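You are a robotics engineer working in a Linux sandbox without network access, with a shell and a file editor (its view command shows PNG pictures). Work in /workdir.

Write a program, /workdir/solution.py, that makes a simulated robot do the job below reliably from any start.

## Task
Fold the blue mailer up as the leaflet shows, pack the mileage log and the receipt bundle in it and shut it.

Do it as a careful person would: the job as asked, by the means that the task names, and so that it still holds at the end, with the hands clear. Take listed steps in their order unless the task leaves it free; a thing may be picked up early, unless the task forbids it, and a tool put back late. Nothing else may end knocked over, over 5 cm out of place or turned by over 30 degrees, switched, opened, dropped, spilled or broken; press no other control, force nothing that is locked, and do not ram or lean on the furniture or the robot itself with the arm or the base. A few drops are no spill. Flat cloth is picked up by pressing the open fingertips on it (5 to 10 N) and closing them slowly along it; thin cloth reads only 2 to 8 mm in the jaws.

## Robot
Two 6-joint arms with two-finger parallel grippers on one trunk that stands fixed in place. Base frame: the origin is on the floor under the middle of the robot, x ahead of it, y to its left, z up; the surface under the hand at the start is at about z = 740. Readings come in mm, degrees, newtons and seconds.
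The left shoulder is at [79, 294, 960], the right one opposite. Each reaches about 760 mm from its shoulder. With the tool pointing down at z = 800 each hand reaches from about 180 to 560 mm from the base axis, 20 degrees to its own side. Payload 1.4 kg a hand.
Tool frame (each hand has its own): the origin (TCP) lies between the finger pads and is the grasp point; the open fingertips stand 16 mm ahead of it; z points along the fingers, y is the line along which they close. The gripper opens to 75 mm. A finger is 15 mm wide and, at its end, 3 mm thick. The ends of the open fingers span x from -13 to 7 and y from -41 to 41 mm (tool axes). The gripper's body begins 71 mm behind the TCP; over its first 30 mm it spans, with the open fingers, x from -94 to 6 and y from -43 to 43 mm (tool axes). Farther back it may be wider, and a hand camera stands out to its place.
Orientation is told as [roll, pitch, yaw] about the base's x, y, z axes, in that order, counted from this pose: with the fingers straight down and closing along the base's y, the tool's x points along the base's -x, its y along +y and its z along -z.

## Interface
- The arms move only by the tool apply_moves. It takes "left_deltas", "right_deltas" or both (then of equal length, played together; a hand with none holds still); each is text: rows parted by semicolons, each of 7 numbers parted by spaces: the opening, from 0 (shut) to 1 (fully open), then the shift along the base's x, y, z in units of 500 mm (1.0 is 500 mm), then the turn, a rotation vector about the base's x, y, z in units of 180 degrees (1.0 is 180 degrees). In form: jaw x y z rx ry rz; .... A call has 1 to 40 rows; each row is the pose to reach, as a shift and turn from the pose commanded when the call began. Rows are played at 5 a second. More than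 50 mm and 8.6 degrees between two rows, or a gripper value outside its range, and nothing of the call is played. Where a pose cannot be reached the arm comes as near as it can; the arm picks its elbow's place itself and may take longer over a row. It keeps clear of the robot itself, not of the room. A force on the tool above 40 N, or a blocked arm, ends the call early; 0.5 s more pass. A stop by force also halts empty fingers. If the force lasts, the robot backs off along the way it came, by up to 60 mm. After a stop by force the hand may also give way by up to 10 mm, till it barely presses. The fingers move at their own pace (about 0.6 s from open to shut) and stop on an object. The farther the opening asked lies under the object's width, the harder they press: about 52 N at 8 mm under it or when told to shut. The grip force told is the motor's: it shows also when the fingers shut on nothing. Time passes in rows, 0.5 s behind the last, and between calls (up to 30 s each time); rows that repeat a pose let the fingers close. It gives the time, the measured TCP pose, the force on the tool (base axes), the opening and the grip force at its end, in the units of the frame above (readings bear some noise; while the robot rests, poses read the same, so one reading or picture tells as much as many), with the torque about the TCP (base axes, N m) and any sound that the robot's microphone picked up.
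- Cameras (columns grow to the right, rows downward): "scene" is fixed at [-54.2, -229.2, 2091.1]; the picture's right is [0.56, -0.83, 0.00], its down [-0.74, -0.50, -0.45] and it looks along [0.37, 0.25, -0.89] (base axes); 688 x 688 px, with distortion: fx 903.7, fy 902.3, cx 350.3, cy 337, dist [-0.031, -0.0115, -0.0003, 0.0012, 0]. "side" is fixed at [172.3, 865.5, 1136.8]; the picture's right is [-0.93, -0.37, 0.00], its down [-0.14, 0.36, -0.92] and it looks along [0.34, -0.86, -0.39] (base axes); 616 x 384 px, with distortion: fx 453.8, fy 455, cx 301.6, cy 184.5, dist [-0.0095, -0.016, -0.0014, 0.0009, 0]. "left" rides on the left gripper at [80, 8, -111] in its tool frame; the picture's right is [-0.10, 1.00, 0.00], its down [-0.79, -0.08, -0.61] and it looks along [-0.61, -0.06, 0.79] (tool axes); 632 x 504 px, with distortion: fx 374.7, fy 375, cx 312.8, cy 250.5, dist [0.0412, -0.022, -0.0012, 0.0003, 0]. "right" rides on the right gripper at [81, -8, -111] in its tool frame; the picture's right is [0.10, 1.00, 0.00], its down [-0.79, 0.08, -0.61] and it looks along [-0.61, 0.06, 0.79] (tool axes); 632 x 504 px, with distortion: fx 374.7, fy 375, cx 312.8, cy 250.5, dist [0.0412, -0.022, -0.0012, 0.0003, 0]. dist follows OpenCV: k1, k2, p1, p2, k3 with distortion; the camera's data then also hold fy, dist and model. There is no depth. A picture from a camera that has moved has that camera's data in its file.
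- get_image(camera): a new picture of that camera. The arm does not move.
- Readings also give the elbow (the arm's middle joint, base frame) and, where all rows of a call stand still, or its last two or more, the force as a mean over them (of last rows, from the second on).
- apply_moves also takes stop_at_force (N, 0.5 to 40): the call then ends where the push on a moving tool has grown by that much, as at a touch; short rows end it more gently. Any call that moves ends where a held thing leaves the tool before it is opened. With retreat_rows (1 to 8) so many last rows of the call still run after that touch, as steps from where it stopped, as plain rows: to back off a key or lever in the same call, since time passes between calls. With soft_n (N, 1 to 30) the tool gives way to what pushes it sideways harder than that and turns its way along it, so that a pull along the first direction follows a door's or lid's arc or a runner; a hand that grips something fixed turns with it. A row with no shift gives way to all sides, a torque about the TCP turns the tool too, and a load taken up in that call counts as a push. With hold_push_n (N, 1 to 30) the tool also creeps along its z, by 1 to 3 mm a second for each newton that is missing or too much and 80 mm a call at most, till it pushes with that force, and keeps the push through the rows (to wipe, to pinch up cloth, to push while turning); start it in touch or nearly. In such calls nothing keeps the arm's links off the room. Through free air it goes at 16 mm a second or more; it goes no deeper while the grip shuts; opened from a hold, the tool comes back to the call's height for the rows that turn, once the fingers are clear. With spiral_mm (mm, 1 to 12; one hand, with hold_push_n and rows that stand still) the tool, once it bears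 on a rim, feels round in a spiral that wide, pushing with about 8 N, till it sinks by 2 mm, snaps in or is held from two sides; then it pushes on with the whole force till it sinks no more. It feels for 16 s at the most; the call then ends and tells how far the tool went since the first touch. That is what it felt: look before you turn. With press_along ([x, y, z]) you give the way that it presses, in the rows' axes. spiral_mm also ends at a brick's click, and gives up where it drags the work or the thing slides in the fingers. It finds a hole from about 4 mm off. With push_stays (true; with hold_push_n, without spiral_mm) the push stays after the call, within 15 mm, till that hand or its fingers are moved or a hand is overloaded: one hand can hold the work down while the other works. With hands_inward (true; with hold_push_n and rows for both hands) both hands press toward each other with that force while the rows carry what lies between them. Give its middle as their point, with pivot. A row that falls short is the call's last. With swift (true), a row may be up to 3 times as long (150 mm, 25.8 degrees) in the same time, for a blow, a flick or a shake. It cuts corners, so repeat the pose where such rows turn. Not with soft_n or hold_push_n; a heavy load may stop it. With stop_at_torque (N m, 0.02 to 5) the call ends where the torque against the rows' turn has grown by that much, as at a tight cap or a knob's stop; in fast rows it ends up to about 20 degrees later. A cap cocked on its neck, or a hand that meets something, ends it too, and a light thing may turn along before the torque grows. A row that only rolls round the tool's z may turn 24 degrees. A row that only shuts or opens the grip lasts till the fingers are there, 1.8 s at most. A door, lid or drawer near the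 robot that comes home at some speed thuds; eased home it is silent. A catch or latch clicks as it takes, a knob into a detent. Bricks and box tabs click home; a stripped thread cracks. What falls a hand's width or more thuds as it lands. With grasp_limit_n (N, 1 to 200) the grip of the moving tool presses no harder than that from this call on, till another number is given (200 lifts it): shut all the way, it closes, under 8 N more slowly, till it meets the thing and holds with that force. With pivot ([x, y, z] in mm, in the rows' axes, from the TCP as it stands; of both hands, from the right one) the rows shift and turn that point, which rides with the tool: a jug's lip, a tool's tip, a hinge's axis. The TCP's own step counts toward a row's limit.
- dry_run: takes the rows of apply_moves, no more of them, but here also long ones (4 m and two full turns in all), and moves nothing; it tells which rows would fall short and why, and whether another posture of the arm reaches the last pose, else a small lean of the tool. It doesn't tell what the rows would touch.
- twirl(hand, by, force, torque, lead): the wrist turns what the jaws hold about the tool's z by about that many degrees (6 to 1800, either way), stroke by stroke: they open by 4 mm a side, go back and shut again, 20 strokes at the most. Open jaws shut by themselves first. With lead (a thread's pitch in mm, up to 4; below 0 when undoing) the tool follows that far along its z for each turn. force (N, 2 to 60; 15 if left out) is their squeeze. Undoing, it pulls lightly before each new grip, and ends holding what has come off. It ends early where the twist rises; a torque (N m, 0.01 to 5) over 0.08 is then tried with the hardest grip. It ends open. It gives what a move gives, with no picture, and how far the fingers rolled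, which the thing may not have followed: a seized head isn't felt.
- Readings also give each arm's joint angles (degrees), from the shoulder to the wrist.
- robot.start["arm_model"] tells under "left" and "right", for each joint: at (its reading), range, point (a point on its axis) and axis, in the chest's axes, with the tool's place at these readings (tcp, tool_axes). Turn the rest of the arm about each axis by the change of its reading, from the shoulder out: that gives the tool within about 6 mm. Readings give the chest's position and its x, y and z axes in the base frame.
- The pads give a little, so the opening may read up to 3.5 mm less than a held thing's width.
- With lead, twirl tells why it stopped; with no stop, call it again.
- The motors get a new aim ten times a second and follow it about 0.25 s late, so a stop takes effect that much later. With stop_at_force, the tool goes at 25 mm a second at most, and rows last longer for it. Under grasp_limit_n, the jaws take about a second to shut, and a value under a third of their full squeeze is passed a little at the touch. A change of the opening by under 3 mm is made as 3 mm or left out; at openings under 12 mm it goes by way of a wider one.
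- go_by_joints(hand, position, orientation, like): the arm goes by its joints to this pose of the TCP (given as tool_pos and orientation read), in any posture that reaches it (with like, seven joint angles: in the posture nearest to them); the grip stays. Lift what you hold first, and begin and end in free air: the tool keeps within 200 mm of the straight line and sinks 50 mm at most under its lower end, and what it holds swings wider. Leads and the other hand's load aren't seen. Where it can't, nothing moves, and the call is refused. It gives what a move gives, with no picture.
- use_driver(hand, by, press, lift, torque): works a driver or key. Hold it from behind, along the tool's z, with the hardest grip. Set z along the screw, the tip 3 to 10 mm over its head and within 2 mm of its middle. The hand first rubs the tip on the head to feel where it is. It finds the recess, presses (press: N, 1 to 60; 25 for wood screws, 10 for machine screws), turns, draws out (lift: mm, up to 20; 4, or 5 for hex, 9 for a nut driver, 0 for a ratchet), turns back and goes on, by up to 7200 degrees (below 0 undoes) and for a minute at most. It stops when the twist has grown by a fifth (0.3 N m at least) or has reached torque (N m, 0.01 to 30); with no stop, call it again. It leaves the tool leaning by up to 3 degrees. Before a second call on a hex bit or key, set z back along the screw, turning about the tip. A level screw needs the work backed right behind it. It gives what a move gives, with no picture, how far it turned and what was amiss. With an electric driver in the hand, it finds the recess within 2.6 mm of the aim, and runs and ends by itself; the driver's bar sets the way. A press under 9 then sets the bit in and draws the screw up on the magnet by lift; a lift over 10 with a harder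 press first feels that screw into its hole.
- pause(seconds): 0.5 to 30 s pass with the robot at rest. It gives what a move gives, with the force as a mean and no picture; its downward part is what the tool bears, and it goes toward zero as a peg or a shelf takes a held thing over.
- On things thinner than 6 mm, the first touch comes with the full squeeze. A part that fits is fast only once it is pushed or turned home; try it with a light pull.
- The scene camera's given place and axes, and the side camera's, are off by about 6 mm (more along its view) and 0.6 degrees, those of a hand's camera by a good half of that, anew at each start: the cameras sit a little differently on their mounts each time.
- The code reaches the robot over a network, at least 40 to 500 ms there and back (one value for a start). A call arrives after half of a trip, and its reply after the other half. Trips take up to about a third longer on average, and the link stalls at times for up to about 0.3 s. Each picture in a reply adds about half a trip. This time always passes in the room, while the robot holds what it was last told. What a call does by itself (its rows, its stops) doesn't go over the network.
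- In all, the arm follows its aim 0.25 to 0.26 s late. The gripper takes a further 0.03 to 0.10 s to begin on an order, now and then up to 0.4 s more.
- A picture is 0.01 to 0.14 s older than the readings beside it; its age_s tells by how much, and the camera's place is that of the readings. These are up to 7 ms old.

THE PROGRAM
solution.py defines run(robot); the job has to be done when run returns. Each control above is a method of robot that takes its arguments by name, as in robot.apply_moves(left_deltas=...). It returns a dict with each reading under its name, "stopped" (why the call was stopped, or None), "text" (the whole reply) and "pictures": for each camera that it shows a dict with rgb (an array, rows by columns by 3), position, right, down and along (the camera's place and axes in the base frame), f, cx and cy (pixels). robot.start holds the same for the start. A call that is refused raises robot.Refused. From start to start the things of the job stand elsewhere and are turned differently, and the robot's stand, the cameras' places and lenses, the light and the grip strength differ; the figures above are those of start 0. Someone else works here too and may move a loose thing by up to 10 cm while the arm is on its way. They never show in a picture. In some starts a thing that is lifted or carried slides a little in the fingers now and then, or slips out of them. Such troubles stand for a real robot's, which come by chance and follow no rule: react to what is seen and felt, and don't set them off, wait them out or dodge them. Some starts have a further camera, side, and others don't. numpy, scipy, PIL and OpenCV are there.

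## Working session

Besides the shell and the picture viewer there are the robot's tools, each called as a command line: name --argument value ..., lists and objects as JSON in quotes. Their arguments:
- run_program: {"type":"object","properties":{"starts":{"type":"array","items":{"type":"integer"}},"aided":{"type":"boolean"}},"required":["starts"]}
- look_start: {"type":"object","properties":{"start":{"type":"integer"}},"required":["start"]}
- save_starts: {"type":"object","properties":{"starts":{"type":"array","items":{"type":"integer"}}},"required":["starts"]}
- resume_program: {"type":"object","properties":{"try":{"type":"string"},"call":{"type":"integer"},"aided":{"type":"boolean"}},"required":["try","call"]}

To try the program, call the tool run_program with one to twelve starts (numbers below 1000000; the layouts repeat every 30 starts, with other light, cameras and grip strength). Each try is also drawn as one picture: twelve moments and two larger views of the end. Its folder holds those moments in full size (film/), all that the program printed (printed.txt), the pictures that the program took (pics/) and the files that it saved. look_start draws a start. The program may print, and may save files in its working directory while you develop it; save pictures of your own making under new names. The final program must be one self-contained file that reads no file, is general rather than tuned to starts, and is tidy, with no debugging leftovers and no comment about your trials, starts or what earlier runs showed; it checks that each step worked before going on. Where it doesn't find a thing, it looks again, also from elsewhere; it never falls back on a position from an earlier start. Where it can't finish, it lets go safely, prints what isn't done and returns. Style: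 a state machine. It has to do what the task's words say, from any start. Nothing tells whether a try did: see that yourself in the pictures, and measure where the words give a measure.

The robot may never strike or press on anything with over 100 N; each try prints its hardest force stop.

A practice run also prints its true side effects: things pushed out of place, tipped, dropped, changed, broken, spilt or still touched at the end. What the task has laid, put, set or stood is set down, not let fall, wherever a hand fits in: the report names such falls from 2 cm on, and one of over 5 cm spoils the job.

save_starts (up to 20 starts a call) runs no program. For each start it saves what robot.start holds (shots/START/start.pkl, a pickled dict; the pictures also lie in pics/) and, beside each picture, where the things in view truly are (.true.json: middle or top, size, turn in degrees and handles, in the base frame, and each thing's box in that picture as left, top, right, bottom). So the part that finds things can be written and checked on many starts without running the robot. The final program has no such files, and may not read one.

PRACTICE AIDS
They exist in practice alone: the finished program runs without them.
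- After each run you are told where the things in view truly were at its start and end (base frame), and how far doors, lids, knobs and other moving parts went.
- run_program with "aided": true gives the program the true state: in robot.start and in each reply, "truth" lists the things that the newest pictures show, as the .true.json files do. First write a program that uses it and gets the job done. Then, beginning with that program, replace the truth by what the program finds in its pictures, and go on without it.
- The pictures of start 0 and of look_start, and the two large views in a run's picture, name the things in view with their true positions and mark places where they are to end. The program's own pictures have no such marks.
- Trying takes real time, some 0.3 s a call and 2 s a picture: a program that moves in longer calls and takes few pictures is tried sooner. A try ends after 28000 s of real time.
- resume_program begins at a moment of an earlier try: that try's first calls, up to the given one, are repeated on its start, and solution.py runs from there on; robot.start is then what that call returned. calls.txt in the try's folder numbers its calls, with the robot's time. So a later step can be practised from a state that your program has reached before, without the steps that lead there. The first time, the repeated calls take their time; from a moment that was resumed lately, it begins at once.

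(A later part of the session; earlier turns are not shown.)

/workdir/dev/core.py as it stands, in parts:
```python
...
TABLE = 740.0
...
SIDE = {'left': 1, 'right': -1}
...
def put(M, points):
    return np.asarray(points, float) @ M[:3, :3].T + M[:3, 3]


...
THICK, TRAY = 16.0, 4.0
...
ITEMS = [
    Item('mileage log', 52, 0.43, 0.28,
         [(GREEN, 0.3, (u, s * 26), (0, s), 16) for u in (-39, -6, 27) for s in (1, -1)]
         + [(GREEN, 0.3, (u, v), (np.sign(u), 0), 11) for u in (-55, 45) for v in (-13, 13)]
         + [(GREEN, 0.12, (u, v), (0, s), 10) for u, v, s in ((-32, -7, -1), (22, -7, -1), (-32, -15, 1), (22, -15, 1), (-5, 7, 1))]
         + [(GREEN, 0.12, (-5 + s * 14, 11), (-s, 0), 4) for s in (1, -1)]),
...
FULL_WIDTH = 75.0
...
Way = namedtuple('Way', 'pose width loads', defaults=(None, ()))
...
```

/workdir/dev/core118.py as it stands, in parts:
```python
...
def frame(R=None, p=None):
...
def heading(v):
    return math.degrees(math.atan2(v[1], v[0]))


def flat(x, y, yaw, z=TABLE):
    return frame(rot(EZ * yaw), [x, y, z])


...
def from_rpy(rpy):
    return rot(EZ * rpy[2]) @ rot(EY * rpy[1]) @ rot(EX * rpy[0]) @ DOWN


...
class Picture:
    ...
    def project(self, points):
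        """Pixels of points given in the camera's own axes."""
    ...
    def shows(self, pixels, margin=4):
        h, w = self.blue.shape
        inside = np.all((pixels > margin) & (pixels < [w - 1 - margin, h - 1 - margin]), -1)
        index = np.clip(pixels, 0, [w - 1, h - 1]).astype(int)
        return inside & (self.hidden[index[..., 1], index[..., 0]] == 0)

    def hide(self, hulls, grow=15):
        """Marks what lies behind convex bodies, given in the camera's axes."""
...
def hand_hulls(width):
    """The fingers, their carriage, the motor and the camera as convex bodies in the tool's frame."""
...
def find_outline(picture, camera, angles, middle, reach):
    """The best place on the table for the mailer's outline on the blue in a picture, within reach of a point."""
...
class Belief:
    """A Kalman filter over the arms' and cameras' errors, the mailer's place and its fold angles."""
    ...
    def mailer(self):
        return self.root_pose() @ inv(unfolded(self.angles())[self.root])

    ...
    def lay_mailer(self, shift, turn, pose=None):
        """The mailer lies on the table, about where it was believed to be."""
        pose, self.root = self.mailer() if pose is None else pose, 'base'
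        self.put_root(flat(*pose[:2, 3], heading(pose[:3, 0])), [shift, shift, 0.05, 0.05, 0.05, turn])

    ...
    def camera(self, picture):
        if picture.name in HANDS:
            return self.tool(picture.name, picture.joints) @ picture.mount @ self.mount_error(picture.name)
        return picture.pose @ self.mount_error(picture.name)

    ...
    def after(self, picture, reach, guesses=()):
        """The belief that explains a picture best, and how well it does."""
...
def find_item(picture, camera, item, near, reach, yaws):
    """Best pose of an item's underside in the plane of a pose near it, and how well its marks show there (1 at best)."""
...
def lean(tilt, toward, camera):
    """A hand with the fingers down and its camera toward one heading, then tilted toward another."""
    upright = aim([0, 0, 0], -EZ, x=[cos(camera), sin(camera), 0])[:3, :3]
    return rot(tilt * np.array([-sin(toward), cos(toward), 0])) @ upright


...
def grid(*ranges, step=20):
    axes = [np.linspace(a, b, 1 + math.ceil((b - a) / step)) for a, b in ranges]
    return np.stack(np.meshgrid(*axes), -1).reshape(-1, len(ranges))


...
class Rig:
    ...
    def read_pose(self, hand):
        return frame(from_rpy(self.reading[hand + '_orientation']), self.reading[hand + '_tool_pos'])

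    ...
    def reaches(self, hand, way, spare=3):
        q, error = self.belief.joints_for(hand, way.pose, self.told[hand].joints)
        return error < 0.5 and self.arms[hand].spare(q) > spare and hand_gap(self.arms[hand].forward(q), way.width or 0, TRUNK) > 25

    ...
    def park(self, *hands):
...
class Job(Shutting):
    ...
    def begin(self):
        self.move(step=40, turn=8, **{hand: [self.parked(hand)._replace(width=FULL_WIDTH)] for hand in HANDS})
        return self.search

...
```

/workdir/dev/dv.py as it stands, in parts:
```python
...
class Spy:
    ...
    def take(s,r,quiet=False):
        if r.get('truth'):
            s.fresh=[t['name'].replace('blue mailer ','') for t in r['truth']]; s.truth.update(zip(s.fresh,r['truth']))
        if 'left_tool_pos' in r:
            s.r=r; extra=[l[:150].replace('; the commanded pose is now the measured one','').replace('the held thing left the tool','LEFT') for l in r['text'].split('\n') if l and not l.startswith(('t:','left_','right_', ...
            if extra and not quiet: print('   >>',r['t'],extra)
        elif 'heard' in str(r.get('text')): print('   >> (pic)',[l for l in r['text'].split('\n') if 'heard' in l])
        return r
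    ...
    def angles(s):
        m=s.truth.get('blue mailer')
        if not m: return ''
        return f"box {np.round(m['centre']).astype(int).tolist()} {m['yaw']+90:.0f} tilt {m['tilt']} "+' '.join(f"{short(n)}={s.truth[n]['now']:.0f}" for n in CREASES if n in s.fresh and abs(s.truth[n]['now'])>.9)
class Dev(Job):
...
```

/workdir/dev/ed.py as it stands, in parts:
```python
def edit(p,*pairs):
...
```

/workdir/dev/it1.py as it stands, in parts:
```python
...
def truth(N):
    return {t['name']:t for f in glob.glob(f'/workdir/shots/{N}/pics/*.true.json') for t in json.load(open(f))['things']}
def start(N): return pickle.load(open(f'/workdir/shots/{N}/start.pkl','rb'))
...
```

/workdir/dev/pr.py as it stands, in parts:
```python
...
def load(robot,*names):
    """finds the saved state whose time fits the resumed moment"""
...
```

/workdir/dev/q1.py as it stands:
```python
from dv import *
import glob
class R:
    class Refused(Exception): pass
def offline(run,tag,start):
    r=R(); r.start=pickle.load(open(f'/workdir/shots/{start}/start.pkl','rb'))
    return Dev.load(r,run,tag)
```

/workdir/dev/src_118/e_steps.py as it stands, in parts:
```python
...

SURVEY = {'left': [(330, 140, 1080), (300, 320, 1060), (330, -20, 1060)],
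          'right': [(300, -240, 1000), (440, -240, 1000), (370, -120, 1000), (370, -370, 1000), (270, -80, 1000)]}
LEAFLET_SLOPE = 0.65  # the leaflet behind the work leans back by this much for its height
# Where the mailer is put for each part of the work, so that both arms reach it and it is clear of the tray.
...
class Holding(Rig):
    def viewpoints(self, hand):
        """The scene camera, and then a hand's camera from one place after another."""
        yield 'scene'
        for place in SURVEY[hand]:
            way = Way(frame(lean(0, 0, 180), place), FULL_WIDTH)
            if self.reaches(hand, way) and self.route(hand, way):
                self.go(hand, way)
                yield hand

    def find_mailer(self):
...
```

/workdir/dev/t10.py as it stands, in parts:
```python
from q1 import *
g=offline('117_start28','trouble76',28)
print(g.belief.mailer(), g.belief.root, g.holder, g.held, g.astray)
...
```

```bash
cd /workdir; cat src/c_vision.py src/c_witems.py
```

```text
# ---------------------------------------------------------------- pictures

class Picture:
    def __init__(self, name, data):
        self.name, self.rgb = name, np.asarray(data['rgb'])
        self.pose = frame(squared_up(np.array([data['right'], data['down'], data['along']], float).T), data['position'])
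        self.focal = np.array([data['f'], data.get('fy', data['f'])], float)
        self.centre = np.array([data['cx'], data['cy']], float)
        self.dist = np.array(data.get('dist', [0] * 5), float)
        r, g, b = np.moveaxis(self.rgb.astype(np.float32), 2, 0)
        light = 2 * b + g + r
        blue = (2 * b - g - r - 0.04 * light) / (cv2.GaussianBlur(light, (0, 0), 3) + 40)
        self.blue = cv2.GaussianBlur(np.maximum(blue, -0.05), (0, 0), 0.7)
        self.hidden = np.zeros(self.blue.shape, np.uint8)
        self.joints = self.mount = self.width = None

    def project(self, points):
        """Pixels of points given in the camera's own axes."""
        z = np.maximum(points[..., 2], 1e-3)
        x, y = points[..., 0] / z, points[..., 1] / z
        k1, k2, p1, p2, k3 = self.dist
        r2 = np.minimum(x * x + y * y, 2.0)
        g = 1 + r2 * (k1 + r2 * (k2 + r2 * k3))
        return self.centre + self.focal * np.stack([x * g + 2 * p1 * x * y + p2 * (r2 + 2 * x * x),
                                                    y * g + 2 * p2 * x * y + p1 * (r2 + 2 * y * y)], -1)

    def shows(self, pixels, margin=4):
        h, w = self.blue.shape
        inside = np.all((pixels > margin) & (pixels < [w - 1 - margin, h - 1 - margin]), -1)
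        index = np.clip(pixels, 0, [w - 1, h - 1]).astype(int)
        return inside & (self.hidden[index[..., 1], index[..., 0]] == 0)

    def hide(self, hulls, grow=15):
        """Marks what lies behind convex bodies, given in the camera's axes."""
        mask = np.zeros_like(self.hidden)
        for hull in hulls:
            hull = hull[hull[:, 2] > 5]
            if len(hull):
                cv2.fillConvexPoly(mask, cv2.convexHull(np.clip(self.project(hull), -3e3, 3e3).astype(np.int32)), 1)
        self.hidden |= cv2.dilate(mask, np.ones((grow, grow), np.uint8))


def sample(image, pixels):
    pixels = pixels.astype(np.float32)
    return cv2.remap(image, pixels[..., 0], pixels[..., 1], cv2.INTER_LINEAR, borderMode=cv2.BORDER_REPLICATE)


def edge_response(image, pixels, normals, radius):
    """How much the image falls off across each edge at offsets from -radius to radius, and its value beyond."""
    offsets = np.arange(-radius - 2, radius + 3.0)
    line = pixels[:, None] + normals[:, None] * offsets[:, None]
    along = (normals[:, ::-1] * [-2, 2])[:, None]
    profile = (sample(image, line - along) + sample(image, line) + sample(image, line + along)) / 3
    beyond = (profile[:, 3:-1] + profile[:, 4:]) / 2
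    return (profile[:, :-4] + profile[:, 1:-3]) / 2 - beyond, np.minimum(profile[:, 3:-1], profile[:, 4:])


def find_edges(image, pixels, normals, radii):
    """Offset of the best step from blue to not blue along each normal, and whether there is one."""
    radius = int(radii.max()) + 1
    step, beyond = edge_response(image, pixels, normals, radius)
    far = np.arange(-radius, radius + 1) / radii[:, None]
    score = np.where((np.abs(far) <= 1) & (beyond < 0.16), np.minimum(step, 0.3) * (1 - 0.5 * far ** 2), 0)
    score[:, 1:-1] *= (step[:, 1:-1] >= step[:, :-2]) & (step[:, 1:-1] >= step[:, 2:])
    best, rows = score[:, 1:-1].argmax(1) + 1, np.arange(len(pixels))
    a, b, c = step[rows, best - 1], step[rows, best], step[rows, best + 1]
    return best - radius + np.clip(0.5 * (a - c) / np.minimum(a - 2 * b + c, -1e-6), -1, 1), score[rows, best] > 0.05


def hand_hulls(width):
    """The fingers, their carriage, the motor and the camera as convex bodies in the tool's frame."""
    finger = [(6, 0, 16), (6, 2, 16), (-5, 0, 16), (-5, 2, 16), (6, 0, -58), (6, 24, -58), (-70, 0, -45), (-70, 18, -45),
              (-94, 0, -60), (-94, 24, -60)]

    def block(xs, ys, zs):
        return np.array([(x, y, z) for x in xs for y in ys for z in zs], float)

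    half = max(43, width / 2 + 24)
    return [(np.array(finger, float) + [0, width / 2, 0]) * [1, s, 1] for s in (1, -1)] + [
        block((6, -94), (-half, half), (-58, -82)), block((-12, -76), (-32, 32), (-82, -200)),
        block((-12, 96), (-18, 18), (-98, -130))]


def find_fingertips(picture, camera):
    """Pairs of a fingertip (tool's frame) and its pixel, found by the finger's outline."""
    light = cv2.GaussianBlur(np.log(picture.rgb[..., 1:].astype(np.float32).sum(2) + 40), (0, 0), 0.8)
    found, back = [], inv(camera)
    shifts = np.stack(np.meshgrid(np.arange(-18, 18.1, 0.5), np.arange(-18, 18.1, 0.5)), -1).reshape(-1, 2)
    for s in (1, -1):
        corners = np.array([(5.5, 6.8, -7), (5.5, 1.7, 16), (5.5, 0, 16), (-4.5, 0, 16), (-19, 0, 1)])
        corners = (corners + [0, picture.width / 2, 0]) * [1, s, 1]
        outline = picture.project(put(back, corners))
        score = 0
        for a, b, n in zip(outline, outline[1:], (8, 3, 4, 4)):
            normal = unit((b - a)[::-1] * [-s, s])
            at = shifts[:, None] + a + (b - a) * ((np.arange(n) + 0.5) / n)[:, None]
            score = score + np.clip(sample(light, at + 1.2 * normal) - sample(light, at - 1.2 * normal), -0.1, 0.6).sum(1)
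        if score.max() > 3.5:
            found.append((corners[2], outline[2] + shifts[score.argmax()]))
    return found


def find_outline(picture, camera, angles, middle, reach):
    """The best place on the table for the mailer's outline on the blue in a picture, within reach of a point."""
    xs, ys = np.add.outer(middle[:2], [-reach, reach])
    step, pad = 4.0, 64
    grid = np.stack(np.meshgrid(np.arange(xs[0] - pad * step, xs[1] + pad * step + 1, step),
                                np.arange(ys[0] - pad * step, ys[1] + pad * step + 1, step), indexing='ij'), -1)
    seen = put(inv(camera), np.dstack([grid, np.full(grid.shape[:2], TABLE + CARD)]))
    pixels = picture.project(seen)
    r, g, b = np.moveaxis(sample(cv2.GaussianBlur(picture.rgb, (0, 0), 1), pixels).astype(np.float32), 2, 0)
    known = picture.shows(pixels) & (seen[..., 2] > 20)
    blue = known & (sample(picture.blue, pixels) > 0.14) & (b > 50)
    green = known & ~blue & (g > r + 0.08 * g) & (g > 0.93 * b) & (g > 30)
    best, eye = (-np.inf, None), camera[:3, 3]
    for yaw in range(-69, 70, 3):
        inside = np.zeros((2 * pad + 1, 2 * pad + 1), np.uint8)
        for name, pose in unfolded(angles).items():
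            corners = put(flat(*middle[:2], yaw) @ pose, np.insert(PANELS[name].outline, 2, CARD, 1))
            shadow = eye + (corners - eye) * (TABLE + CARD - eye[2]) / (corners[:, 2:] - eye[2]) - middle
            cv2.fillPoly(inside, [np.round(shadow[:, 1::-1] / step + pad).astype(np.int32)], 1)
        rim = cv2.dilate(inside, np.ones((9, 9), np.uint8)) - inside
        score = cv2.matchTemplate(blue.astype(np.float32) - green, inside.astype(np.float32) - rim, cv2.TM_CCORR)
        i, j = np.unravel_index(score.argmax(), score.shape)
        if score[i, j] / inside.sum() > best[0]:
            best = (score[i, j] / inside.sum(), flat(xs[0] + i * step, ys[0] + j * step, yaw))
    return best[1]


def find_lid(picture, seen_from, angles):
    """The lid angle that best explains the blue that stands out beyond the outline of the shut mailer."""
    def covered(lid):
        mask = np.zeros_like(picture.hidden)
        for name, pose in unfolded({**angles, 'lid': lid}).items():
            corners = put(seen_from @ pose, np.insert(PANELS[name].outline, 2, CARD / 2, 1))
            cv2.fillPoly(mask, [picture.project(corners).round().astype(np.int32)], 1)
        return mask

    beyond = (cv2.dilate(covered(90), np.ones((9, 9), np.uint8)) | picture.hidden) == 0
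    votes = np.where(picture.blue > 0.14, 1, -1) * beyond
    return max(range(90, -1, -3), key=lambda lid: np.sum(votes * covered(lid)) - 25 * (lid < 90))


# ---------------------------------------------------------------- what the robot believes

Edges = namedtuple('Edges', 'panel world pixels normals gradient')


class Sighting(namedtuple('Sighting', 'due met')):
    def worth(self):
        return self.met - 0.5 * (self.due - self.met)

    def share(self):
        return self.met / max(self.due, 1)

    def fails(self):
        return self.met < 0.45 * self.due - 8


class Belief:
    """A Kalman filter over the arms' and cameras' errors, the mailer's place and its fold angles."""

    OFFSETS = {'left': slice(0, 6), 'right': slice(15, 21)}
    FOOT = {'left': slice(6, 9), 'right': slice(21, 24)}
    MOUNT = {'left': slice(9, 15), 'right': slice(24, 30), 'scene': slice(30, 36)}
    PLACE, FOLDS = slice(36, 42), slice(42, 42 + len(CREASES))

    def __init__(self, arms):
        self.arms = arms
        per_arm = [2.2] * 6 + [3] * 3 + [3, 3, 8] + [0.3] * 3
        spread = np.array(per_arm * 2 + [6, 6, 18, 0.5, 0.5, 0.5] + [1] * 6 + [0.1] * len(CREASES))
        self.x, self.cov = np.zeros(len(spread)), np.diag(spread ** 2.0)
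        self.anchor, self.root, self.last_joints = np.eye(4), 'base', {}
        self.slack = np.full(len(CREASES), 0.1)  # by how much each fold may change unseen

    def copy(self):
        twin = copy.copy(self)
        twin.x, twin.cov, twin.slack = self.x.copy(), self.cov.copy(), self.slack.copy()
        return twin

    def root_pose(self):
        change = self.x[self.PLACE]
        return frame(rot(change[3:]) @ self.anchor[:3, :3], self.anchor[:3, 3] + change[:3])

    def mailer(self):
        return self.root_pose() @ inv(unfolded(self.angles())[self.root])

    def put_root(self, pose, spread=None):
        self.anchor, self.x[self.PLACE] = pose, 0
        if spread is not None:
            self.cov[self.PLACE], self.cov[:, self.PLACE] = 0, 0
            self.loosen(self.PLACE, spread)

    def hang_from(self, name):
        """From now on the other panels' places follow from this one's."""
        self.put_root(self.mailer() @ unfolded(self.angles())[name])
        self.root = name

    def lay_mailer(self, shift, turn, pose=None):
        """The mailer lies on the table, about where it was believed to be."""
        pose, self.root = self.mailer() if pose is None else pose, 'base'
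        self.put_root(flat(*pose[:2, 3], heading(pose[:3, 0])), [shift, shift, 0.05, 0.05, 0.05, turn])

    def angles(self):
        return dict(zip(CREASES, self.x[self.FOLDS]))

    def angle(self, name):
        return self.x[self.FOLDS][CREASES.index(name)]

    def expect(self, name, angle, spread):
        i = self.FOLDS.start + CREASES.index(name)
        self.x[i], self.cov[i], self.cov[:, i] = angle, 0, 0
        self.cov[i, i], self.slack[CREASES.index(name)] = spread ** 2, spread

    def loosen(self, part, spread):
        self.cov[part, part] += np.diag(np.square(spread))

    def tool(self, hand, joints):
        return frame(p=self.x[self.FOOT[hand]]) @ self.arms[hand].forward(joints + self.x[self.OFFSETS[hand]])

    def joints_for(self, hand, pose, near):
        offsets = self.x[self.OFFSETS[hand]]
        q, error = self.arms[hand].solve(frame(p=-self.x[self.FOOT[hand]]) @ pose, near + offsets)
        return q - offsets, error

    def mount_error(self, name):
        error = self.x[self.MOUNT[name]]
        return frame(rot(error[3:]), error[:3])

    def camera(self, picture):
        if picture.name in HANDS:
            return self.tool(picture.name, picture.joints) @ picture.mount @ self.mount_error(picture.name)
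        return picture.pose @ self.mount_error(picture.name)

    def update(self, J, residual, noise):
        gain = self.cov @ J.T @ inv(J @ self.cov @ J.T + np.eye(len(J)) * noise ** 2)
        self.x = self.x + gain @ residual
        self.cov = self.cov - gain @ J @ self.cov

    def see_fingertips(self, picture):
        part = self.MOUNT[picture.name]
        for tip, pixel in find_fingertips(picture, picture.mount @ self.mount_error(picture.name)):
            def shown(error):
                return picture.project(put(inv(picture.mount @ frame(rot(error[3:]), error[:3])), tip))
            J, error = np.zeros((2, len(self.x))), self.x[part]
            J[:, part] = np.array([(shown(error + 0.01 * e) - shown(error)) / 0.01 for e in np.eye(6)]).T
            miss = pixel - shown(error)
            if miss @ inv(J @ self.cov @ J.T + np.eye(2)) @ miss < 16:
                self.update(J, miss, 1.0)

    def edges(self, picture, camera, mailer, angles):
        """The edges that should show as the end of a blue face."""
        poses = {name: mailer @ pose for name, pose in unfolded(angles).items()}
        stack, eye = np.array([poses[name] for name in NAMES])[EDGE_PANEL], camera[:3, 3]
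        middle = np.einsum('nij,nj->ni', stack[:, :3, :3], EDGE_PLACE) + stack[:, :3, 3]
        out = np.einsum('nij,nj->ni', stack[:, :3, :3], EDGE_OUT)
        sight = unit(eye - middle)
        facing = np.sum(stack[:, :3, 2] * sight, 1)
        face = stack[:, :3, 2] * np.sign(facing)[:, None]
        rounded = unit(np.cross(sight, np.cross(out, face)))
        world, back = middle + np.where(EDGE_CUT[:, None], face, rounded) * CARD / 2, inv(camera)
        local = put(back, world)
        pixels = picture.project(local)
        motion = np.stack([picture.project(local + 0.1 * back[:3, k]) - pixels for k in range(3)], -1) / 0.1
        along = np.einsum('nij,nj->ni', motion, np.cross(face, out))
        normals = unit(along[:, ::-1] * [-1, 1] + 1e-9)
        gradient = np.einsum('ni,nij->nj', normals, motion)
        sign = np.sign(np.sum(gradient * out, 1))[:, None]
        normals, gradient = normals * sign, gradient * sign
        cut_shows = EDGE_CUT & (-CARD * np.sum(gradient * face, 1) > 2)
        clear = first_hit(poses, eye, middle - 1.5 * out)[1] == EDGE_PANEL
        share, _ = first_hit(poses, eye, world + np.where(EDGE_CUT[:, None], 4 * unit(gradient), 0))
        ok = clear & (np.isinf(share) | cut_shows & (share > 1.02)) & (np.abs(facing) > 0.15)
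        ok &= (local[:, 2] > 30) & picture.shows(pixels)
        return Edges(EDGE_PANEL[ok], world[ok], pixels[ok], normals[ok], gradient[ok]), poses

    def edge_jacobian(self, picture, camera, edges, poses):
        """How far each edge moves along its normal, in pixels, with each part of the state."""
        J = np.zeros((len(edges.panel), len(self.x)))

        def turning(points, axes):
            return np.radians(np.einsum('nk,njk->nj', edges.gradient, np.cross(axes, edges.world[:, None] - points)))

        J[:, self.MOUNT[picture.name]] = -np.c_[edges.gradient @ camera[:3, :3], turning(camera[:3, 3], camera[:3, :3].T)]
        if picture.name in HANDS:
            _, points, axes = self.arms[picture.name].chain(picture.joints + self.x[self.OFFSETS[picture.name]])
            J[:, self.OFFSETS[picture.name]] = -turning(points, axes)
            J[:, self.FOOT[picture.name]] = -edges.gradient
        J[:, self.PLACE] = np.c_[edges.gradient, turning(poses[self.root][:3, 3], np.eye(3))]
        hinges = np.array([put(poses[name], PANELS[name].hinge) for name in CREASES])
        axes = np.array([poses[name][:3, :3] @ np.cross(PANELS[name].out, EZ) for name in CREASES])
        J[:, self.FOLDS] = turning(hinges, axes) * (CARRIED[edges.panel] - CARRIED[NAMES.index(self.root)])
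        return J

    def fit(self, picture, reach, nudge=0):
        """Fits the mailer's edges to a picture. Returns how many edge points were due and how many were met."""
        if picture.name in HANDS:
            moved = np.abs(picture.joints - self.last_joints.get(picture.name, picture.joints))
            self.loosen(self.OFFSETS[picture.name], 0.04 + 0.15 * np.tanh(moved / 15))
            self.last_joints = {**self.last_joints, picture.name: picture.joints}
        prior, weight = self.x, inv(self.cov)
        self.x = prior + nudge
        for limit in reach * np.array([1, 0.8, 0.6, 0.45, 0.3, 0.2, 0.15, 0.1, 0.1]):
            camera = self.camera(picture)
            edges, poses = self.edges(picture, camera, self.mailer(), self.angles())
            if len(edges.panel) < 10:
                self.x = prior
                return Sighting(0, 0)
            J = self.edge_jacobian(picture, camera, edges, poses)
            radii = np.clip(2.5 * np.sqrt(np.sum(J @ self.cov * J, 1)), 4, max(limit, 4))
            offsets, found = find_edges(picture.blue, edges.pixels, edges.normals, radii)
            found &= picture.shows(edges.pixels + offsets[:, None] * edges.normals)
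            step, scale = np.zeros(len(prior)), np.maximum(1, radii / 5)
            for _ in range(4):
                w = found / (1 + ((offsets - J @ step) / scale) ** 2) / (1.5 * scale) ** 2
                cov = inv(weight + J.T @ (J * w[:, None]))
                step = cov @ (J.T @ (w * offsets) + weight @ (prior - self.x))
            self.x = self.x + step
        self.cov = (cov + cov.T) / 2
        self.put_root(self.root_pose())
        return Sighting(len(found), np.sum(found & (np.abs(offsets - J @ step) < 2)))

    def first_fit(self, picture):
        """For a camera that may be far off: the best of fits from many beginnings, and how well it does."""
        nudges = np.random.default_rng(0).multivariate_normal(0 * self.x, self.cov, 30, method='eigh')
        fits = []
        for nudge in [0, *nudges]:
            rival = self.copy()
            fits.append((rival, rival.fit(picture, 45, nudge)))
            if fits[-1][1].share() > 0.85:
                break
        return max(fits, key=lambda fit: fit[1].worth())

    def rivals(self, guesses):
        """This belief, some in which everything has shifted, and one for each guess at a fold angle."""
        yield self.copy()
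        aloft = self.mailer()[2, 3] > TABLE + 5
        for shift, guess in [(5, None)] + [(3, guess) for guess in guesses] + [(14, None)]:
            rival = self.copy()
            rival.loosen(self.PLACE, shift * np.array([1, 1, aloft, 0.6 * aloft, 0.6 * aloft, 0.6]))
            rival.loosen(self.FOLDS, self.slack)
            if guess:
                rival.expect(*guess, 7)
            yield rival

    def after(self, picture, reach, guesses=()):
        """The belief that explains a picture best, and how well it does."""
        self.loosen(self.FOLDS, self.slack / 4)
        best, best_seen = None, None
        for rival in self.rivals(guesses):
            seen = rival.fit(picture, reach if best is None else 1.4 * reach)
            if best is None or seen.worth() > best_seen.worth() + 3 + 0.04 * seen.due:
                best, best_seen = rival, seen
            if not guesses and seen.met >= 0.85 * seen.due:
                break
        return best, best_seen


# ---------------------------------------------------------------- the things to pack

THICK, TRAY = 16.0, 4.0
BRIGHT, GREEN, YELLOW = np.array([[1, 1, 1], [-3, 3, 0], [3, 0, -3]]) / 3
# least, least_packed: how well the marks must show outside and inside the mailer.
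# marks: (a colour that falls off across a line of the top face, by about how much, a point, the way across, half its length)
Item = namedtuple('Item', 'name breadth least least_packed marks')
ITEMS = [
    Item('mileage log', 52, 0.43, 0.28,
         [(GREEN, 0.3, (u, s * 26), (0, s), 16) for u in (-39, -6, 27) for s in (1, -1)]
         + [(GREEN, 0.3, (u, v), (np.sign(u), 0), 11) for u in (-55, 45) for v in (-13, 13)]
         + [(GREEN, 0.12, (u, v), (0, s), 10) for u, v, s in ((-32, -7, -1), (22, -7, -1), (-32, -15, 1), (22, -15, 1), (-5, 7, 1))]
         + [(GREEN, 0.12, (-5 + s * 14, 11), (-s, 0), 4) for s in (1, -1)]),
    Item('receipt bundle', 50, 0.55, 0.62,
         [(BRIGHT, 0.3, (u, s * 25), (0, s), 16) for u in (-33, 33) for s in (1, -1)]
         + [(BRIGHT, 0.3, (s * 50, v), (s, 0), 11) for v in (-13, 13) for s in (1, -1)]
         + [(YELLOW, 0.2, (s * 16, v), (s, 0), 11) for v in (-13, 13) for s in (1, -1)])]


def find_item(picture, camera, item, near, reach, yaws):
    """Best pose of an item's underside in the plane of a pose near it, and how well its marks show there (1 at best)."""
    step, border = max(2, reach / 80), 70
    n, m = int((reach + border) / step), int(border / step)
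    offsets = np.stack(np.meshgrid(*[np.arange(-n, n + 1) * step] * 2, [0], indexing='ij'), -1)[:, :, 0]
    seen = put(inv(camera) @ near, offsets + THICK * EZ)
    pixels = picture.project(seen)
    view = np.log(sample(cv2.GaussianBlur(picture.rgb, (0, 0), 0.8), pixels).astype(np.float32) + 12)
    view = np.dstack([view, picture.shows(pixels) & (seen[..., 2] > 20)]).astype(np.float32)
    best = (-np.inf, None)
    for yaw in yaws:
        turned = cv2.warpAffine(view, cv2.getRotationMatrix2D((n, n), -yaw, 1), view.shape[:2])
        score, means = 0, {}
        for colour, fall, point, across, half in item.marks:
            size = tuple(int((7 if c else 2 * half) / step) | 1 for c in across[::-1])
            if size not in means:
                means[size] = cv2.blur(turned, size)
            inner, outer = (means[size][m + i:i - m, m + j:j - m] for i, j in
                            np.round((np.array(point) + np.outer([-4, 4], across)) / step).astype(int))
            known = np.minimum(inner[..., 3], outer[..., 3]) > 0.9
            shown = np.tanh((inner - outer)[..., :3] @ colour.astype(np.float32) / fall)
            score = score + known * np.clip(2.5 * shown - 0.6, -0.8, shown.clip(0)) / len(item.marks)
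        i, j = np.unravel_index(score.argmax(), score.shape)
        if score[i, j] > best[0]:
            best = (score[i, j], near @ frame(rot(EZ * yaw)) @ frame(p=offsets[i + m, j + m]))
    return best[1], best[0]
```

```bash
cd /workdir/dev; cat > t11.py <<'E'
from q1 import *
g=offline('117_start28','trouble76',28)
g.belief.x[:36]=0
st=pickle.load(open('/workdir/shots/28/start.pkl','rb'))
for hand,targets in (('left',[(350,130),(350,300),(350,-30)]),('right',[(400,-190),(400,-330),(400,-40)])):
    pic=Picture(hand,st['pictures'][hand]); pose0=frame(from_rpy(st[hand+'_orientation']),st[hand+'_tool_pos']); mount=inv(pose0)@pic.pose
    pic.hide([put(inv(mount),h) for h in hand_hulls(75)[:3]],15)
    s=SIDE[hand]
    for tx,ty in targets:
        P=np.c_[grid((tx-170,tx+170),(ty-190,ty+190)),np.zeros(18*20)+TABLE][:,:3] if 0 else np.array([(x,y,TABLE) for x in np.linspace(tx-170,tx+170,12) for y in np.linspace(ty-190,ty+190,12)])
        res=[]
        for z in (960,1000,1040):
          for x in (260,300,340,380):
            for dy in (-60,0,60,120,180,240):
              for tilt,tow in ((0,0),(10,0),(20,0),(20,s*45),(30,s*60),(25,s*90)):
                for cam in (180,s*135,s*100):
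                    pose=frame(lean(tilt,tow+180,cam),(x,ty+s*dy,z))
                    loc=put(inv(pose@mount),P); cov=(pic.shows(pic.project(loc))&(loc[:,2]>20)).mean()
                    res.append((cov,(x,ty+s*dy,z),(tilt,tow+180,cam),pose))
        res.sort(key=lambda r:-r[0]); n=0
        for cov,pl,l,pose in res:
            if g.reaches(hand,Way(pose,75),9):
                print(hand,(tx,ty),round(cov,2),pl,l,pose[:3,2].round(2)); n+=1
                if n>5: break
E
time python3 t11.py
```

```text
left (350, 130) 0.88 (340, 310, 1040) (10, 180, 100) [ 0.2 -0.  -1. ]
left (350, 130) 0.85 (260, 310, 1000) (20, 180, 100) [ 0.3 -0.  -0.9]
left (350, 130) 0.85 (260, 310, 1040) (20, 180, 100) [ 0.3 -0.  -0.9]
left (350, 130) 0.83 (260, 310, 1000) (10, 180, 135) [ 0.2 -0.  -1. ]
left (350, 130) 0.83 (340, 310, 1000) (10, 180, 100) [ 0.2 -0.  -1. ]
left (350, 130) 0.83 (300, 310, 1040) (20, 180, 100) [ 0.3 -0.  -0.9]
left (350, 300) 0.83 (260, 480, 1000) (10, 180, 135) [ 0.2 -0.  -1. ]
left (350, 300) 0.83 (340, 480, 1000) (10, 180, 100) [ 0.2 -0.  -1. ]
left (350, 300) 0.83 (260, 360, 1040) (20, 225, 135) [ 0.2  0.2 -0.9]
left (350, 300) 0.82 (260, 420, 960) (10, 180, 135) [ 0.2 -0.  -1. ]
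left (350, 300) 0.82 (260, 420, 1000) (10, 180, 135) [ 0.2 -0.  -1. ]
left (350, 300) 0.82 (300, 420, 1000) (10, 180, 135) [ 0.2 -0.  -1. ]
left (350, -30) 0.85 (260, 150, 1000) (20, 180, 100) [ 0.3 -0.  -0.9]
left (350, -30) 0.85 (260, 150, 1040) (20, 180, 100) [ 0.3 -0.  -0.9]
left (350, -30) 0.83 (260, 150, 1000) (10, 180, 135) [ 0.2 -0.  -1. ]
left (350, -30) 0.83 (340, 150, 1000) (10, 180, 100) [ 0.2 -0.  -1. ]
left (350, -30) 0.83 (300, 150, 1040) (20, 180, 100) [ 0.3 -0.  -0.9]
left (350, -30) 0.82 (260, 90, 960) (10, 180, 135) [ 0.2 -0.  -1. ]
right (400, -190) 0.88 (260, -370, 1040) (20, 180, -135) [ 0.3 -0.  -0.9]
right (400, -190) 0.87 (300, -370, 1040) (20, 180, -100) [ 0.3 -0.  -0.9]
right (400, -190) 0.86 (260, -310, 1040) (20, 180, -135) [ 0.3 -0.  -0.9]
right (400, -190) 0.86 (260, -370, 1040) (20, 180, -100) [ 0.3 -0.  -0.9]
right (400, -190) 0.85 (260, -310, 1000) (10, 180, -135) [ 0.2 -0.  -1. ]
right (400, -190) 0.85 (260, -310, 1000) (20, 180, -135) [ 0.3 -0.  -0.9]
right (400, -330) 0.88 (260, -510, 1040) (20, 180, -135) [ 0.3 -0.  -0.9]
right (400, -330) 0.86 (260, -450, 1040) (20, 180, -135) [ 0.3 -0.  -0.9]
right (400, -330) 0.85 (260, -450, 1000) (10, 180, -135) [ 0.2 -0.  -1. ]
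right (400, -330) 0.85 (260, -450, 1000) (20, 180, -135) [ 0.3 -0.  -0.9]
right (400, -330) 0.85 (260, -390, 1040) (20, 135, -135) [ 0.2 -0.2 -0.9]
right (400, -330) 0.84 (260, -390, 1000) (10, 180, -135) [ 0.2 -0.  -1. ]
right (400, -40) 0.88 (260, -220, 1040) (20, 180, -135) [ 0.3 -0.  -0.9]
right (400, -40) 0.87 (300, -220, 1040) (20, 180, -100) [ 0.3 -0.  -0.9]
right (400, -40) 0.86 (260, -160, 1040) (20, 180, -135) [ 0.3 -0.  -0.9]
right (400, -40) 0.86 (260, -220, 1040) (20, 180, -100) [ 0.3 -0.  -0.9]
right (400, -40) 0.85 (260, -160, 1000) (10, 180, -135) [ 0.2 -0.  -1. ]
right (400, -40) 0.85 (260, -160, 1000) (20, 180, -135) [ 0.3 -0.  -0.9]
real	0m2.546s
user	0m2.642s
sys	0m0.073s
```

```bash
cd /workdir/dev; cat > e1.py <<'E'
from ed import edit
edit('e_steps.py',("""SURVEY = {'left': [(330, 140, 1080), (300, 320, 1060), (330, -20, 1060)],
          'right': [(300, -240, 1000), (440, -240, 1000), (370, -120, 1000), (370, -370, 1000), (270, -80, 1000)]}
""",""),
("""        for place in SURVEY[hand]:
            way = Way(frame(lean(0, 0, 180), place), FULL_WIDTH)
""","""        for out in (310, 160, 440):
            way = Way(frame(lean(14, 180, SIDE[hand] * 135), [265, SIDE[hand] * out, 1000]), FULL_WIDTH)
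"""))
E
python3 e1.py; python3 mk.py
cat > exp.py <<'E'
from dv import *
def run(robot):
    g=Dev(robot); g.begin(); g.find_mailer(); keep=g.belief
    m=g.spy.truth['blue mailer']; print('truth',m['centre'],m['yaw']+90)
    for cam in g.viewpoints('left'):
        picture=g.picture(cam); belief=Belief(g.arms); pose=flat(350,100,0)
        for reach in (400,60): pose=find_outline(picture,belief.camera(picture),belief.angles(),pose[:3,3],reach)
        belief.lay_mailer(8,3,pose); b,seen=belief.after(picture,8 if cam=='scene' else 25)
        print(cam,g.told['left'].pose[:3,3],'outline',pose[:2,3],round(heading(pose[:3,0])),'fit',put(b.mailer(),[0,0,0])[:2],round(heading(b.mailer()[:3,0])),seen)
    g.park('left')
    for cam in g.viewpoints('right'):
        picture=g.picture(cam)
        for item in ITEMS:
            pose,fit=find_item(picture,g.belief.camera(picture),item,flat(430,-200,0,TABLE+TRAY),320,range(0,360,4))
            print(cam,g.told['right'].pose[:3,3],item.name,round(fit,2),item.least,pose[:3,3]-_t(g,item))
def _t(g,item):
    t=g.spy.truth.get(item.name); return np.array(t['centre'])-[0,0,8] if t else np.zeros(3)
E
```

```text
(no output)
```

run_program --starts '[5,12,19,26]' --aided true

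```text
start 5: the program ran to its end; ended at 36 s after 18 calls; force stops 0; side effects: none; picture: runs/119_start5/film.png
truly, at the start (base frame, mm): blue mailer middle [296.0, 148.0, 741.0], turned -56.0 degrees; mileage log middle [379.0, -169.0, 752.0], turned -4.0 degrees; blue mailer inside top [300.0, 150.0, 743.0], turned -56.0 degrees; receipt bundle middle [365.0, -268.0, 752.0], turned -13.0 degrees; blue mailer front wall middle [236.0, 107.0, 741.0], turned to 0.0 degrees (shut 90.0, open 0.0); blue mailer right outer wall middle [359.0, 57.0, 741.0], turned to -0.0 degrees (shut 90.0, open 0.0); blue mailer back wall middle [358.0, 190.0, 741.0], turned to -0.0 degrees (shut 90.0, open 0.0); blue mailer right front ear middle [293.0, 25.0, 741.0], turned to -0.0 degrees (shut 90.0, open 0.0); blue mailer right back ear middle [413.0, 107.0, 741.0], turned to 0.0 degrees (shut 90.0, open 0.0); blue mailer right wall top middle [377.0, 31.0, 741.0], turned to -0.0 degrees (shut 90.0, open 0.0); blue mailer left outer wall middle [234.0, 240.0, 741.0], turned to -0.0 degrees (shut 90.0, open 0.0); blue mailer right inner wall middle [394.0, 7.0, 741.0], turned to -0.0 degrees (shut 90.0, open 0.0); blue mailer left front ear middle [180.0, 190.0, 741.0], turned to -0.0 degrees (shut 90.0, open 0.0); blue mailer left back ear middle [300.0, 272.0, 741.0], turned to 0.0 degrees (shut 90.0, open 0.0); blue mailer lid middle [417.0, 231.0, 741.0], turned to -0.0 degrees (shut 90.0, open 0.0); blue mailer right lid wing middle [469.0, 155.0, 741.0], turned to 0.0 degrees (shut 90.0, open 0.0)
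truly, at the end (base frame, mm): blue mailer middle [296.0, 148.0, 741.0], turned -56.0 degrees; mileage log middle [379.0, -169.0, 752.0], turned -4.0 degrees; blue mailer inside top [300.0, 150.0, 743.0], turned -56.0 degrees; receipt bundle middle [365.0, -268.0, 752.0], turned -13.0 degrees; blue mailer left lid wing middle [365.0, 307.0, 741.0], turned to 0.0 degrees (shut 90.0, open 0.0); blue mailer left inner wall middle [199.0, 290.0, 741.0], turned to -0.0 degrees (shut 90.0, open 0.0); blue mailer left back ear middle [300.0, 272.0, 741.0], turned to 0.0 degrees (shut 90.0, open 0.0); blue mailer left wall top middle [216.0, 265.0, 741.0], turned to -0.0 degrees (shut 90.0, open 0.0); blue mailer left outer wall middle [234.0, 240.0, 741.0], turned to -0.0 degrees (shut 90.0, open 0.0); blue mailer lid middle [417.0, 231.0, 741.0], turned to -0.0 degrees (shut 90.0, open 0.0); blue mailer back wall middle [358.0, 190.0, 741.0], turned to -0.0 degrees (shut 90.0, open 0.0); blue mailer left front ear middle [180.0, 190.0, 741.0], turned to -0.0 degrees (shut 90.0, open 0.0); blue mailer tuck flap middle [474.0, 270.0, 741.0], turned to -0.0 degrees (shut 90.0, open 0.0); records tray middle [372.0, -219.0, 745.0], turned -8.0 degrees; blue mailer front wall middle [236.0, 107.0, 741.0], turned to 0.0 degrees (shut 90.0, open 0.0); blue mailer right lid wing middle [469.0, 155.0, 741.0], turned to 0.0 degrees (shut 90.0, open 0.0)
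truly, parts that move: blue mailer front wall turns from 90 (shut) to 0 (open) degrees: 0 at the start, 0 to 0 on the way, 0 at the end; blue mailer right outer wall turns from 90 (shut) to 0 (open) degrees: -0 at the start, -0 to -0 on the way, -0 at the end; blue mailer back wall turns from 90 (shut) to 0 (open) degrees: -0 at the start, -0 to -0 on the way, -0 at the end; blue mailer right front ear turns from 90 (shut) to 0 (open) degrees: -0 at the start, -0 to -0 on the way, -0 at the end; blue mailer right back ear turns from 90 (shut) to 0 (open) degrees: 0 at the start, 0 to 0 on the way, 0 at the end; blue mailer right wall top turns from 90 (shut) to 0 (open) degrees: -0 at the start, -0 to -0 on the way, -0 at the end; blue mailer left outer wall turns from 90 (shut) to 0 (open) degrees: -0 at the start, -0 to -0 on the way, -0 at the end; blue mailer right inner wall turns from 90 (shut) to 0 (open) degrees: -0 at the start, -0 to -0 on the way, -0 at the end

start 12: the program ran to its end; ended at 41 s after 18 calls; force stops 0; side effects: none; picture: runs/119_start12/film.png
truly, at the start (base frame, mm): blue mailer middle [392.0, 59.0, 741.0], turned -96.0 degrees; mileage log middle [505.0, -246.0, 752.0], turned 102.0 degrees; blue mailer inside top [396.0, 59.0, 743.0], turned -96.0 degrees; receipt bundle middle [605.0, -232.0, 752.0], turned 93.0 degrees; blue mailer front wall middle [319.0, 67.0, 741.0], turned to 0.0 degrees (shut 90.0, open 0.0); blue mailer left front ear middle [331.0, 166.0, 741.0], turned to -0.0 degrees (shut 90.0, open 0.0); blue mailer left outer wall middle [405.0, 170.0, 741.0], turned to -0.0 degrees (shut 90.0, open 0.0); blue mailer left wall top middle [408.0, 200.0, 741.0], turned to -0.0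 degrees (shut 90.0, open 0.0); blue mailer right front ear middle [309.0, -32.0, 741.0], turned to -0.0 degrees (shut 90.0, open 0.0); blue mailer left inner wall middle [411.0, 230.0, 741.0], turned to -0.0 degrees (shut 90.0, open 0.0); blue mailer back wall middle [466.0, 51.0, 741.0], turned to -0.0 degrees (shut 90.0, open 0.0); blue mailer left back ear middle [475.0, 150.0, 741.0], turned to 0.0 degrees (shut 90.0, open 0.0); blue mailer right outer wall middle [380.0, -51.0, 741.0], turned to -0.0 degrees (shut 90.0, open 0.0); blue mailer right wall top middle [377.0, -82.0, 741.0], turned to -0.0 degrees (shut 90.0, open 0.0); blue mailer right back ear middle [453.0, -48.0, 741.0], turned to 0.0 degrees (shut 90.0, open 0.0); blue mailer right inner wall middle [373.0, -112.0, 741.0], turned to -0.0 degrees (shut 90.0, open 0.0)
truly, at the end (base frame, mm): blue mailer middle [392.0, 59.0, 741.0], turned -96.0 degrees; mileage log middle [505.0, -246.0, 752.0], turned 102.0 degrees; blue mailer inside top [396.0, 59.0, 743.0], turned -96.0 degrees; receipt bundle middle [605.0, -232.0, 752.0], turned 93.0 degrees; blue mailer left inner wall middle [411.0, 230.0, 741.0], turned to -0.0 degrees (shut 90.0, open 0.0); blue mailer left wall top middle [408.0, 200.0, 741.0], turned to -0.0 degrees (shut 90.0, open 0.0); blue mailer left front ear middle [331.0, 166.0, 741.0], turned to -0.0 degrees (shut 90.0, open 0.0); blue mailer left outer wall middle [405.0, 170.0, 741.0], turned to -0.0 degrees (shut 90.0, open 0.0); blue mailer left back ear middle [475.0, 150.0, 741.0], turned to 0.0 degrees (shut 90.0, open 0.0); blue mailer front wall middle [319.0, 67.0, 741.0], turned to 0.0 degrees (shut 90.0, open 0.0); blue mailer right inner wall middle [373.0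, -112.0, 741.0], turned to -0.0 degrees (shut 90.0, open 0.0); records tray middle [555.0, -239.0, 745.0], turned 98.0 degrees
truly, parts that move: blue mailer front wall turns from 90 (shut) to 0 (open) degrees: 0 at the start, 0 to 0 on the way, 0 at the end; blue mailer left front ear turns from 90 (shut) to 0 (open) degrees: -0 at the start, -0 to -0 on the way, -0 at the end; blue mailer left outer wall turns from 90 (shut) to 0 (open) degrees: -0 at the start, -0 to -0 on the way, -0 at the end; blue mailer left wall top turns from 90 (shut) to 0 (open) degrees: -0 at the start, -0 to -0 on the way, -0 at the end; blue mailer right front ear turns from 90 (shut) to 0 (open) degrees: -0 at the start, -0 to -0 on the way, -0 at the end; blue mailer left inner wall turns from 90 (shut) to 0 (open) degrees: -0 at the start, -0 to -0 on the way, -0 at the end; blue mailer back wall turns from 90 (shut) to 0 (open) degrees: -0 at the start, -0 to -0 on the way, -0 at the end; blue mailer left back ear turns from 90 (shut) to 0 (open) degrees: 0 at the start, 0 to 0 on the way, 0 at the end

start 19: the program ran to its end; ended at 40 s after 18 calls; force stops 0; side effects: none; picture: runs/119_start19/film.png
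truly, at the start (base frame, mm): blue mailer middle [253.0, 153.0, 741.0], turned -91.0 degrees; mileage log middle [266.0, -293.0, 752.0], turned 123.0 degrees; blue mailer inside top [257.0, 153.0, 743.0], turned -91.0 degrees; receipt bundle middle [353.0, -244.0, 752.0], turned 114.0 degrees; blue mailer right outer wall middle [251.0, 42.0, 741.0], turned to -0.0 degrees (shut 90.0, open 0.0); blue mailer right back ear middle [324.0, 52.0, 741.0], turned to 0.0 degrees (shut 90.0, open 0.0); blue mailer right wall top middle [251.0, 12.0, 741.0], turned to -0.0 degrees (shut 90.0, open 0.0); blue mailer back wall middle [328.0, 152.0, 741.0], turned to -0.0 degrees (shut 90.0, open 0.0); blue mailer right front ear middle [179.0, 55.0, 741.0], turned to -0.0 degrees (shut 90.0, open 0.0); blue mailer right inner wall middle [250.0, -18.0, 741.0], turned to -0.0 degrees (shut 90.0, open 0.0); blue mailer front wall middle [180.0, 155.0, 741.0], turned to 0.0 degrees (shut 90.0, open 0.0); blue mailer right lid wing middle [398.0, 59.0, 741.0], turned to 0.0 degrees (shut 90.0, open 0.0); blue mailer lid middle [400.0, 151.0, 741.0], turned to -0.0 degrees (shut 90.0, open 0.0); blue mailer left back ear middle [328.0, 252.0, 741.0], turned to 0.0 degrees (shut 90.0, open 0.0); blue mailer left outer wall middle [255.0, 264.0, 741.0], turned to -0.0 degrees (shut 90.0, open 0.0); blue mailer left front ear middle [183.0, 255.0, 741.0], turned to -0.0 degrees (shut 90.0, open 0.0)
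truly, at the end (base frame, mm): blue mailer middle [253.0, 153.0, 741.0], turned -91.0 degrees; mileage log middle [266.0, -293.0, 752.0], turned 123.0 degrees; blue mailer inside top [257.0, 153.0, 743.0], turned -91.0 degrees; receipt bundle middle [353.0, -244.0, 752.0], turned 114.0 degrees; blue mailer left inner wall middle [256.0, 325.0, 741.0], turned to -0.0 degrees (shut 90.0, open 0.0); blue mailer left wall top middle [256.0, 295.0, 741.0], turned to -0.0 degrees (shut 90.0, open 0.0); blue mailer left outer wall middle [255.0, 264.0, 741.0], turned to -0.0 degrees (shut 90.0, open 0.0); blue mailer left back ear middle [328.0, 252.0, 741.0], turned to 0.0 degrees (shut 90.0, open 0.0); blue mailer left front ear middle [183.0, 255.0, 741.0], turned to -0.0 degrees (shut 90.0, open 0.0); blue mailer left lid wing middle [401.0, 242.0, 741.0], turned to 0.0 degrees (shut 90.0, open 0.0); records tray middle [310.0, -269.0, 745.0], turned 119.0 degrees; blue mailer back wall middle [328.0, 152.0, 741.0], turned to -0.0 degrees (shut 90.0, open 0.0); blue mailer front wall middle [180.0, 155.0, 741.0], turned to 0.0 degrees (shut 90.0, open 0.0); blue mailer lid middle [400.0, 151.0, 741.0], turned to -0.0 degrees (shut 90.0, open 0.0); blue mailer tuck flap middle [468.0, 150.0, 741.0], turned to -0.0 degrees (shut 90.0, open 0.0); blue mailer right back ear middle [324.0, 52.0, 741.0], turned to 0.0 degrees (shut 90.0, open 0.0)
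truly, parts that move: blue mailer right outer wall turns from 90 (shut) to 0 (open) degrees: -0 at the start, -0 to -0 on the way, -0 at the end; blue mailer right back ear turns from 90 (shut) to 0 (open) degrees: 0 at the start, 0 to 0 on the way, 0 at the end; blue mailer right wall top turns from 90 (shut) to 0 (open) degrees: -0 at the start, -0 to -0 on the way, -0 at the end; blue mailer back wall turns from 90 (shut) to 0 (open) degrees: -0 at the start, -0 to -0 on the way, -0 at the end; blue mailer right front ear turns from 90 (shut) to 0 (open) degrees: -0 at the start, -0 to -0 on the way, -0 at the end; blue mailer right inner wall turns from 90 (shut) to 0 (open) degrees: -0 at the start, -0 to -0 on the way, -0 at the end; blue mailer front wall turns from 90 (shut) to 0 (open) degrees: 0 at the start, 0 to 0 on the way, 0 at the end; blue mailer right lid wing turns from 90 (shut) to 0 (open) degrees: 0 at the start, 0 to 0 on the way, 0 at the end

start 26: the program ran to its end; ended at 33 s after 18 calls; force stops 0; side effects: none; picture: runs/119_start26/film.png
truly, at the start (base frame, mm): blue mailer middle [305.0, 40.0, 741.0], turned -84.0 degrees; mileage log middle [389.0, -369.0, 752.0], turned -180.0 degrees; blue mailer inside top [309.0, 41.0, 743.0], turned -84.0 degrees; receipt bundle middle [396.0, -269.0, 752.0], turned 171.0 degrees; blue mailer front wall middle [232.0, 32.0, 741.0], turned to 0.0 degrees (shut 90.0, open 0.0); records tray middle [392.0, -319.0, 745.0], turned 176.0 degrees; blue mailer right front ear middle [244.0, -67.0, 741.0], turned to -0.0 degrees (shut 90.0, open 0.0); blue mailer back wall middle [379.0, 48.0, 741.0], turned to -0.0 degrees (shut 90.0, open 0.0); blue mailer left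 front ear middle [222.0, 132.0, 741.0], turned to -0.0 degrees (shut 90.0, open 0.0); blue mailer right outer wall middle [317.0, -70.0, 741.0], turned to -0.0 degrees (shut 90.0, open 0.0); blue mailer left outer wall middle [293.0, 150.0, 741.0], turned to -0.0 degrees (shut 90.0, open 0.0); blue mailer right back ear middle [388.0, -51.0, 741.0], turned to 0.0 degrees (shut 90.0, open 0.0); blue mailer right wall top middle [320.0, -101.0, 741.0], turned to -0.0 degrees (shut 90.0, open 0.0); blue mailer left back ear middle [366.0, 147.0, 741.0], turned to 0.0 degrees (shut 90.0, open 0.0); blue mailer left wall top middle [290.0, 181.0, 741.0], turned to -0.0 degrees (shut 90.0, open 0.0); blue mailer right inner wall middle [323.0, -131.0, 741.0], turned to -0.0 degrees (shut 90.0, open 0.0)
truly, at the end (base frame, mm): blue mailer middle [305.0, 40.0, 741.0], turned -84.0 degrees; mileage log middle [389.0, -369.0, 752.0], turned -180.0 degrees; blue mailer inside top [309.0, 41.0, 743.0], turned -84.0 degrees; receipt bundle middle [396.0, -269.0, 752.0], turned 171.0 degrees; blue mailer left inner wall middle [286.0, 211.0, 741.0], turned to -0.0 degrees (shut 90.0, open 0.0); records tray middle [392.0, -319.0, 745.0], turned 176.0 degrees; blue mailer left wall top middle [290.0, 181.0, 741.0], turned to -0.0 degrees (shut 90.0, open 0.0); blue mailer left outer wall middle [293.0, 150.0, 741.0], turned to -0.0 degrees (shut 90.0, open 0.0); blue mailer left back ear middle [366.0, 147.0, 741.0], turned to 0.0 degrees (shut 90.0, open 0.0); blue mailer left front ear middle [222.0, 132.0, 741.0], turned to -0.0 degrees (shut 90.0, open 0.0); blue mailer left lid wing middle [441.0, 147.0, 741.0], turned to 0.0 degrees (shut 90.0, open 0.0); blue mailer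 right inner wall middle [323.0, -131.0, 741.0], turned to -0.0 degrees (shut 90.0, open 0.0); blue mailer right wall top middle [320.0, -101.0, 741.0], turned to -0.0 degrees (shut 90.0, open 0.0); blue mailer back wall middle [379.0, 48.0, 741.0], turned to -0.0 degrees (shut 90.0, open 0.0); blue mailer front wall middle [232.0, 32.0, 741.0], turned to 0.0 degrees (shut 90.0, open 0.0); blue mailer right outer wall middle [317.0, -70.0, 741.0], turned to -0.0 degrees (shut 90.0, open 0.0)
truly, parts that move: blue mailer front wall turns from 90 (shut) to 0 (open) degrees: 0 at the start, 0 to 0 on the way, 0 at the end; blue mailer right front ear turns from 90 (shut) to 0 (open) degrees: -0 at the start, -0 to -0 on the way, -0 at the end; blue mailer back wall turns from 90 (shut) to 0 (open) degrees: -0 at the start, -0 to -0 on the way, -0 at the end; blue mailer left front ear turns from 90 (shut) to 0 (open) degrees: -0 at the start, -0 to -0 on the way, -0 at the end; blue mailer right outer wall turns from 90 (shut) to 0 (open) degrees: -0 at the start, -0 to -0 on the way, -0 at the end; blue mailer left outer wall turns from 90 (shut) to 0 (open) degrees: -0 at the start, -0 to -0 on the way, -0 at the end; blue mailer right back ear turns from 90 (shut) to 0 (open) degrees: 0 at the start, 0 to 0 on the way, 0 at the end; blue mailer right wall top turns from 90 (shut) to 0 (open) degrees: -0 at the start, -0 to -0 on the way, -0 at the end
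```

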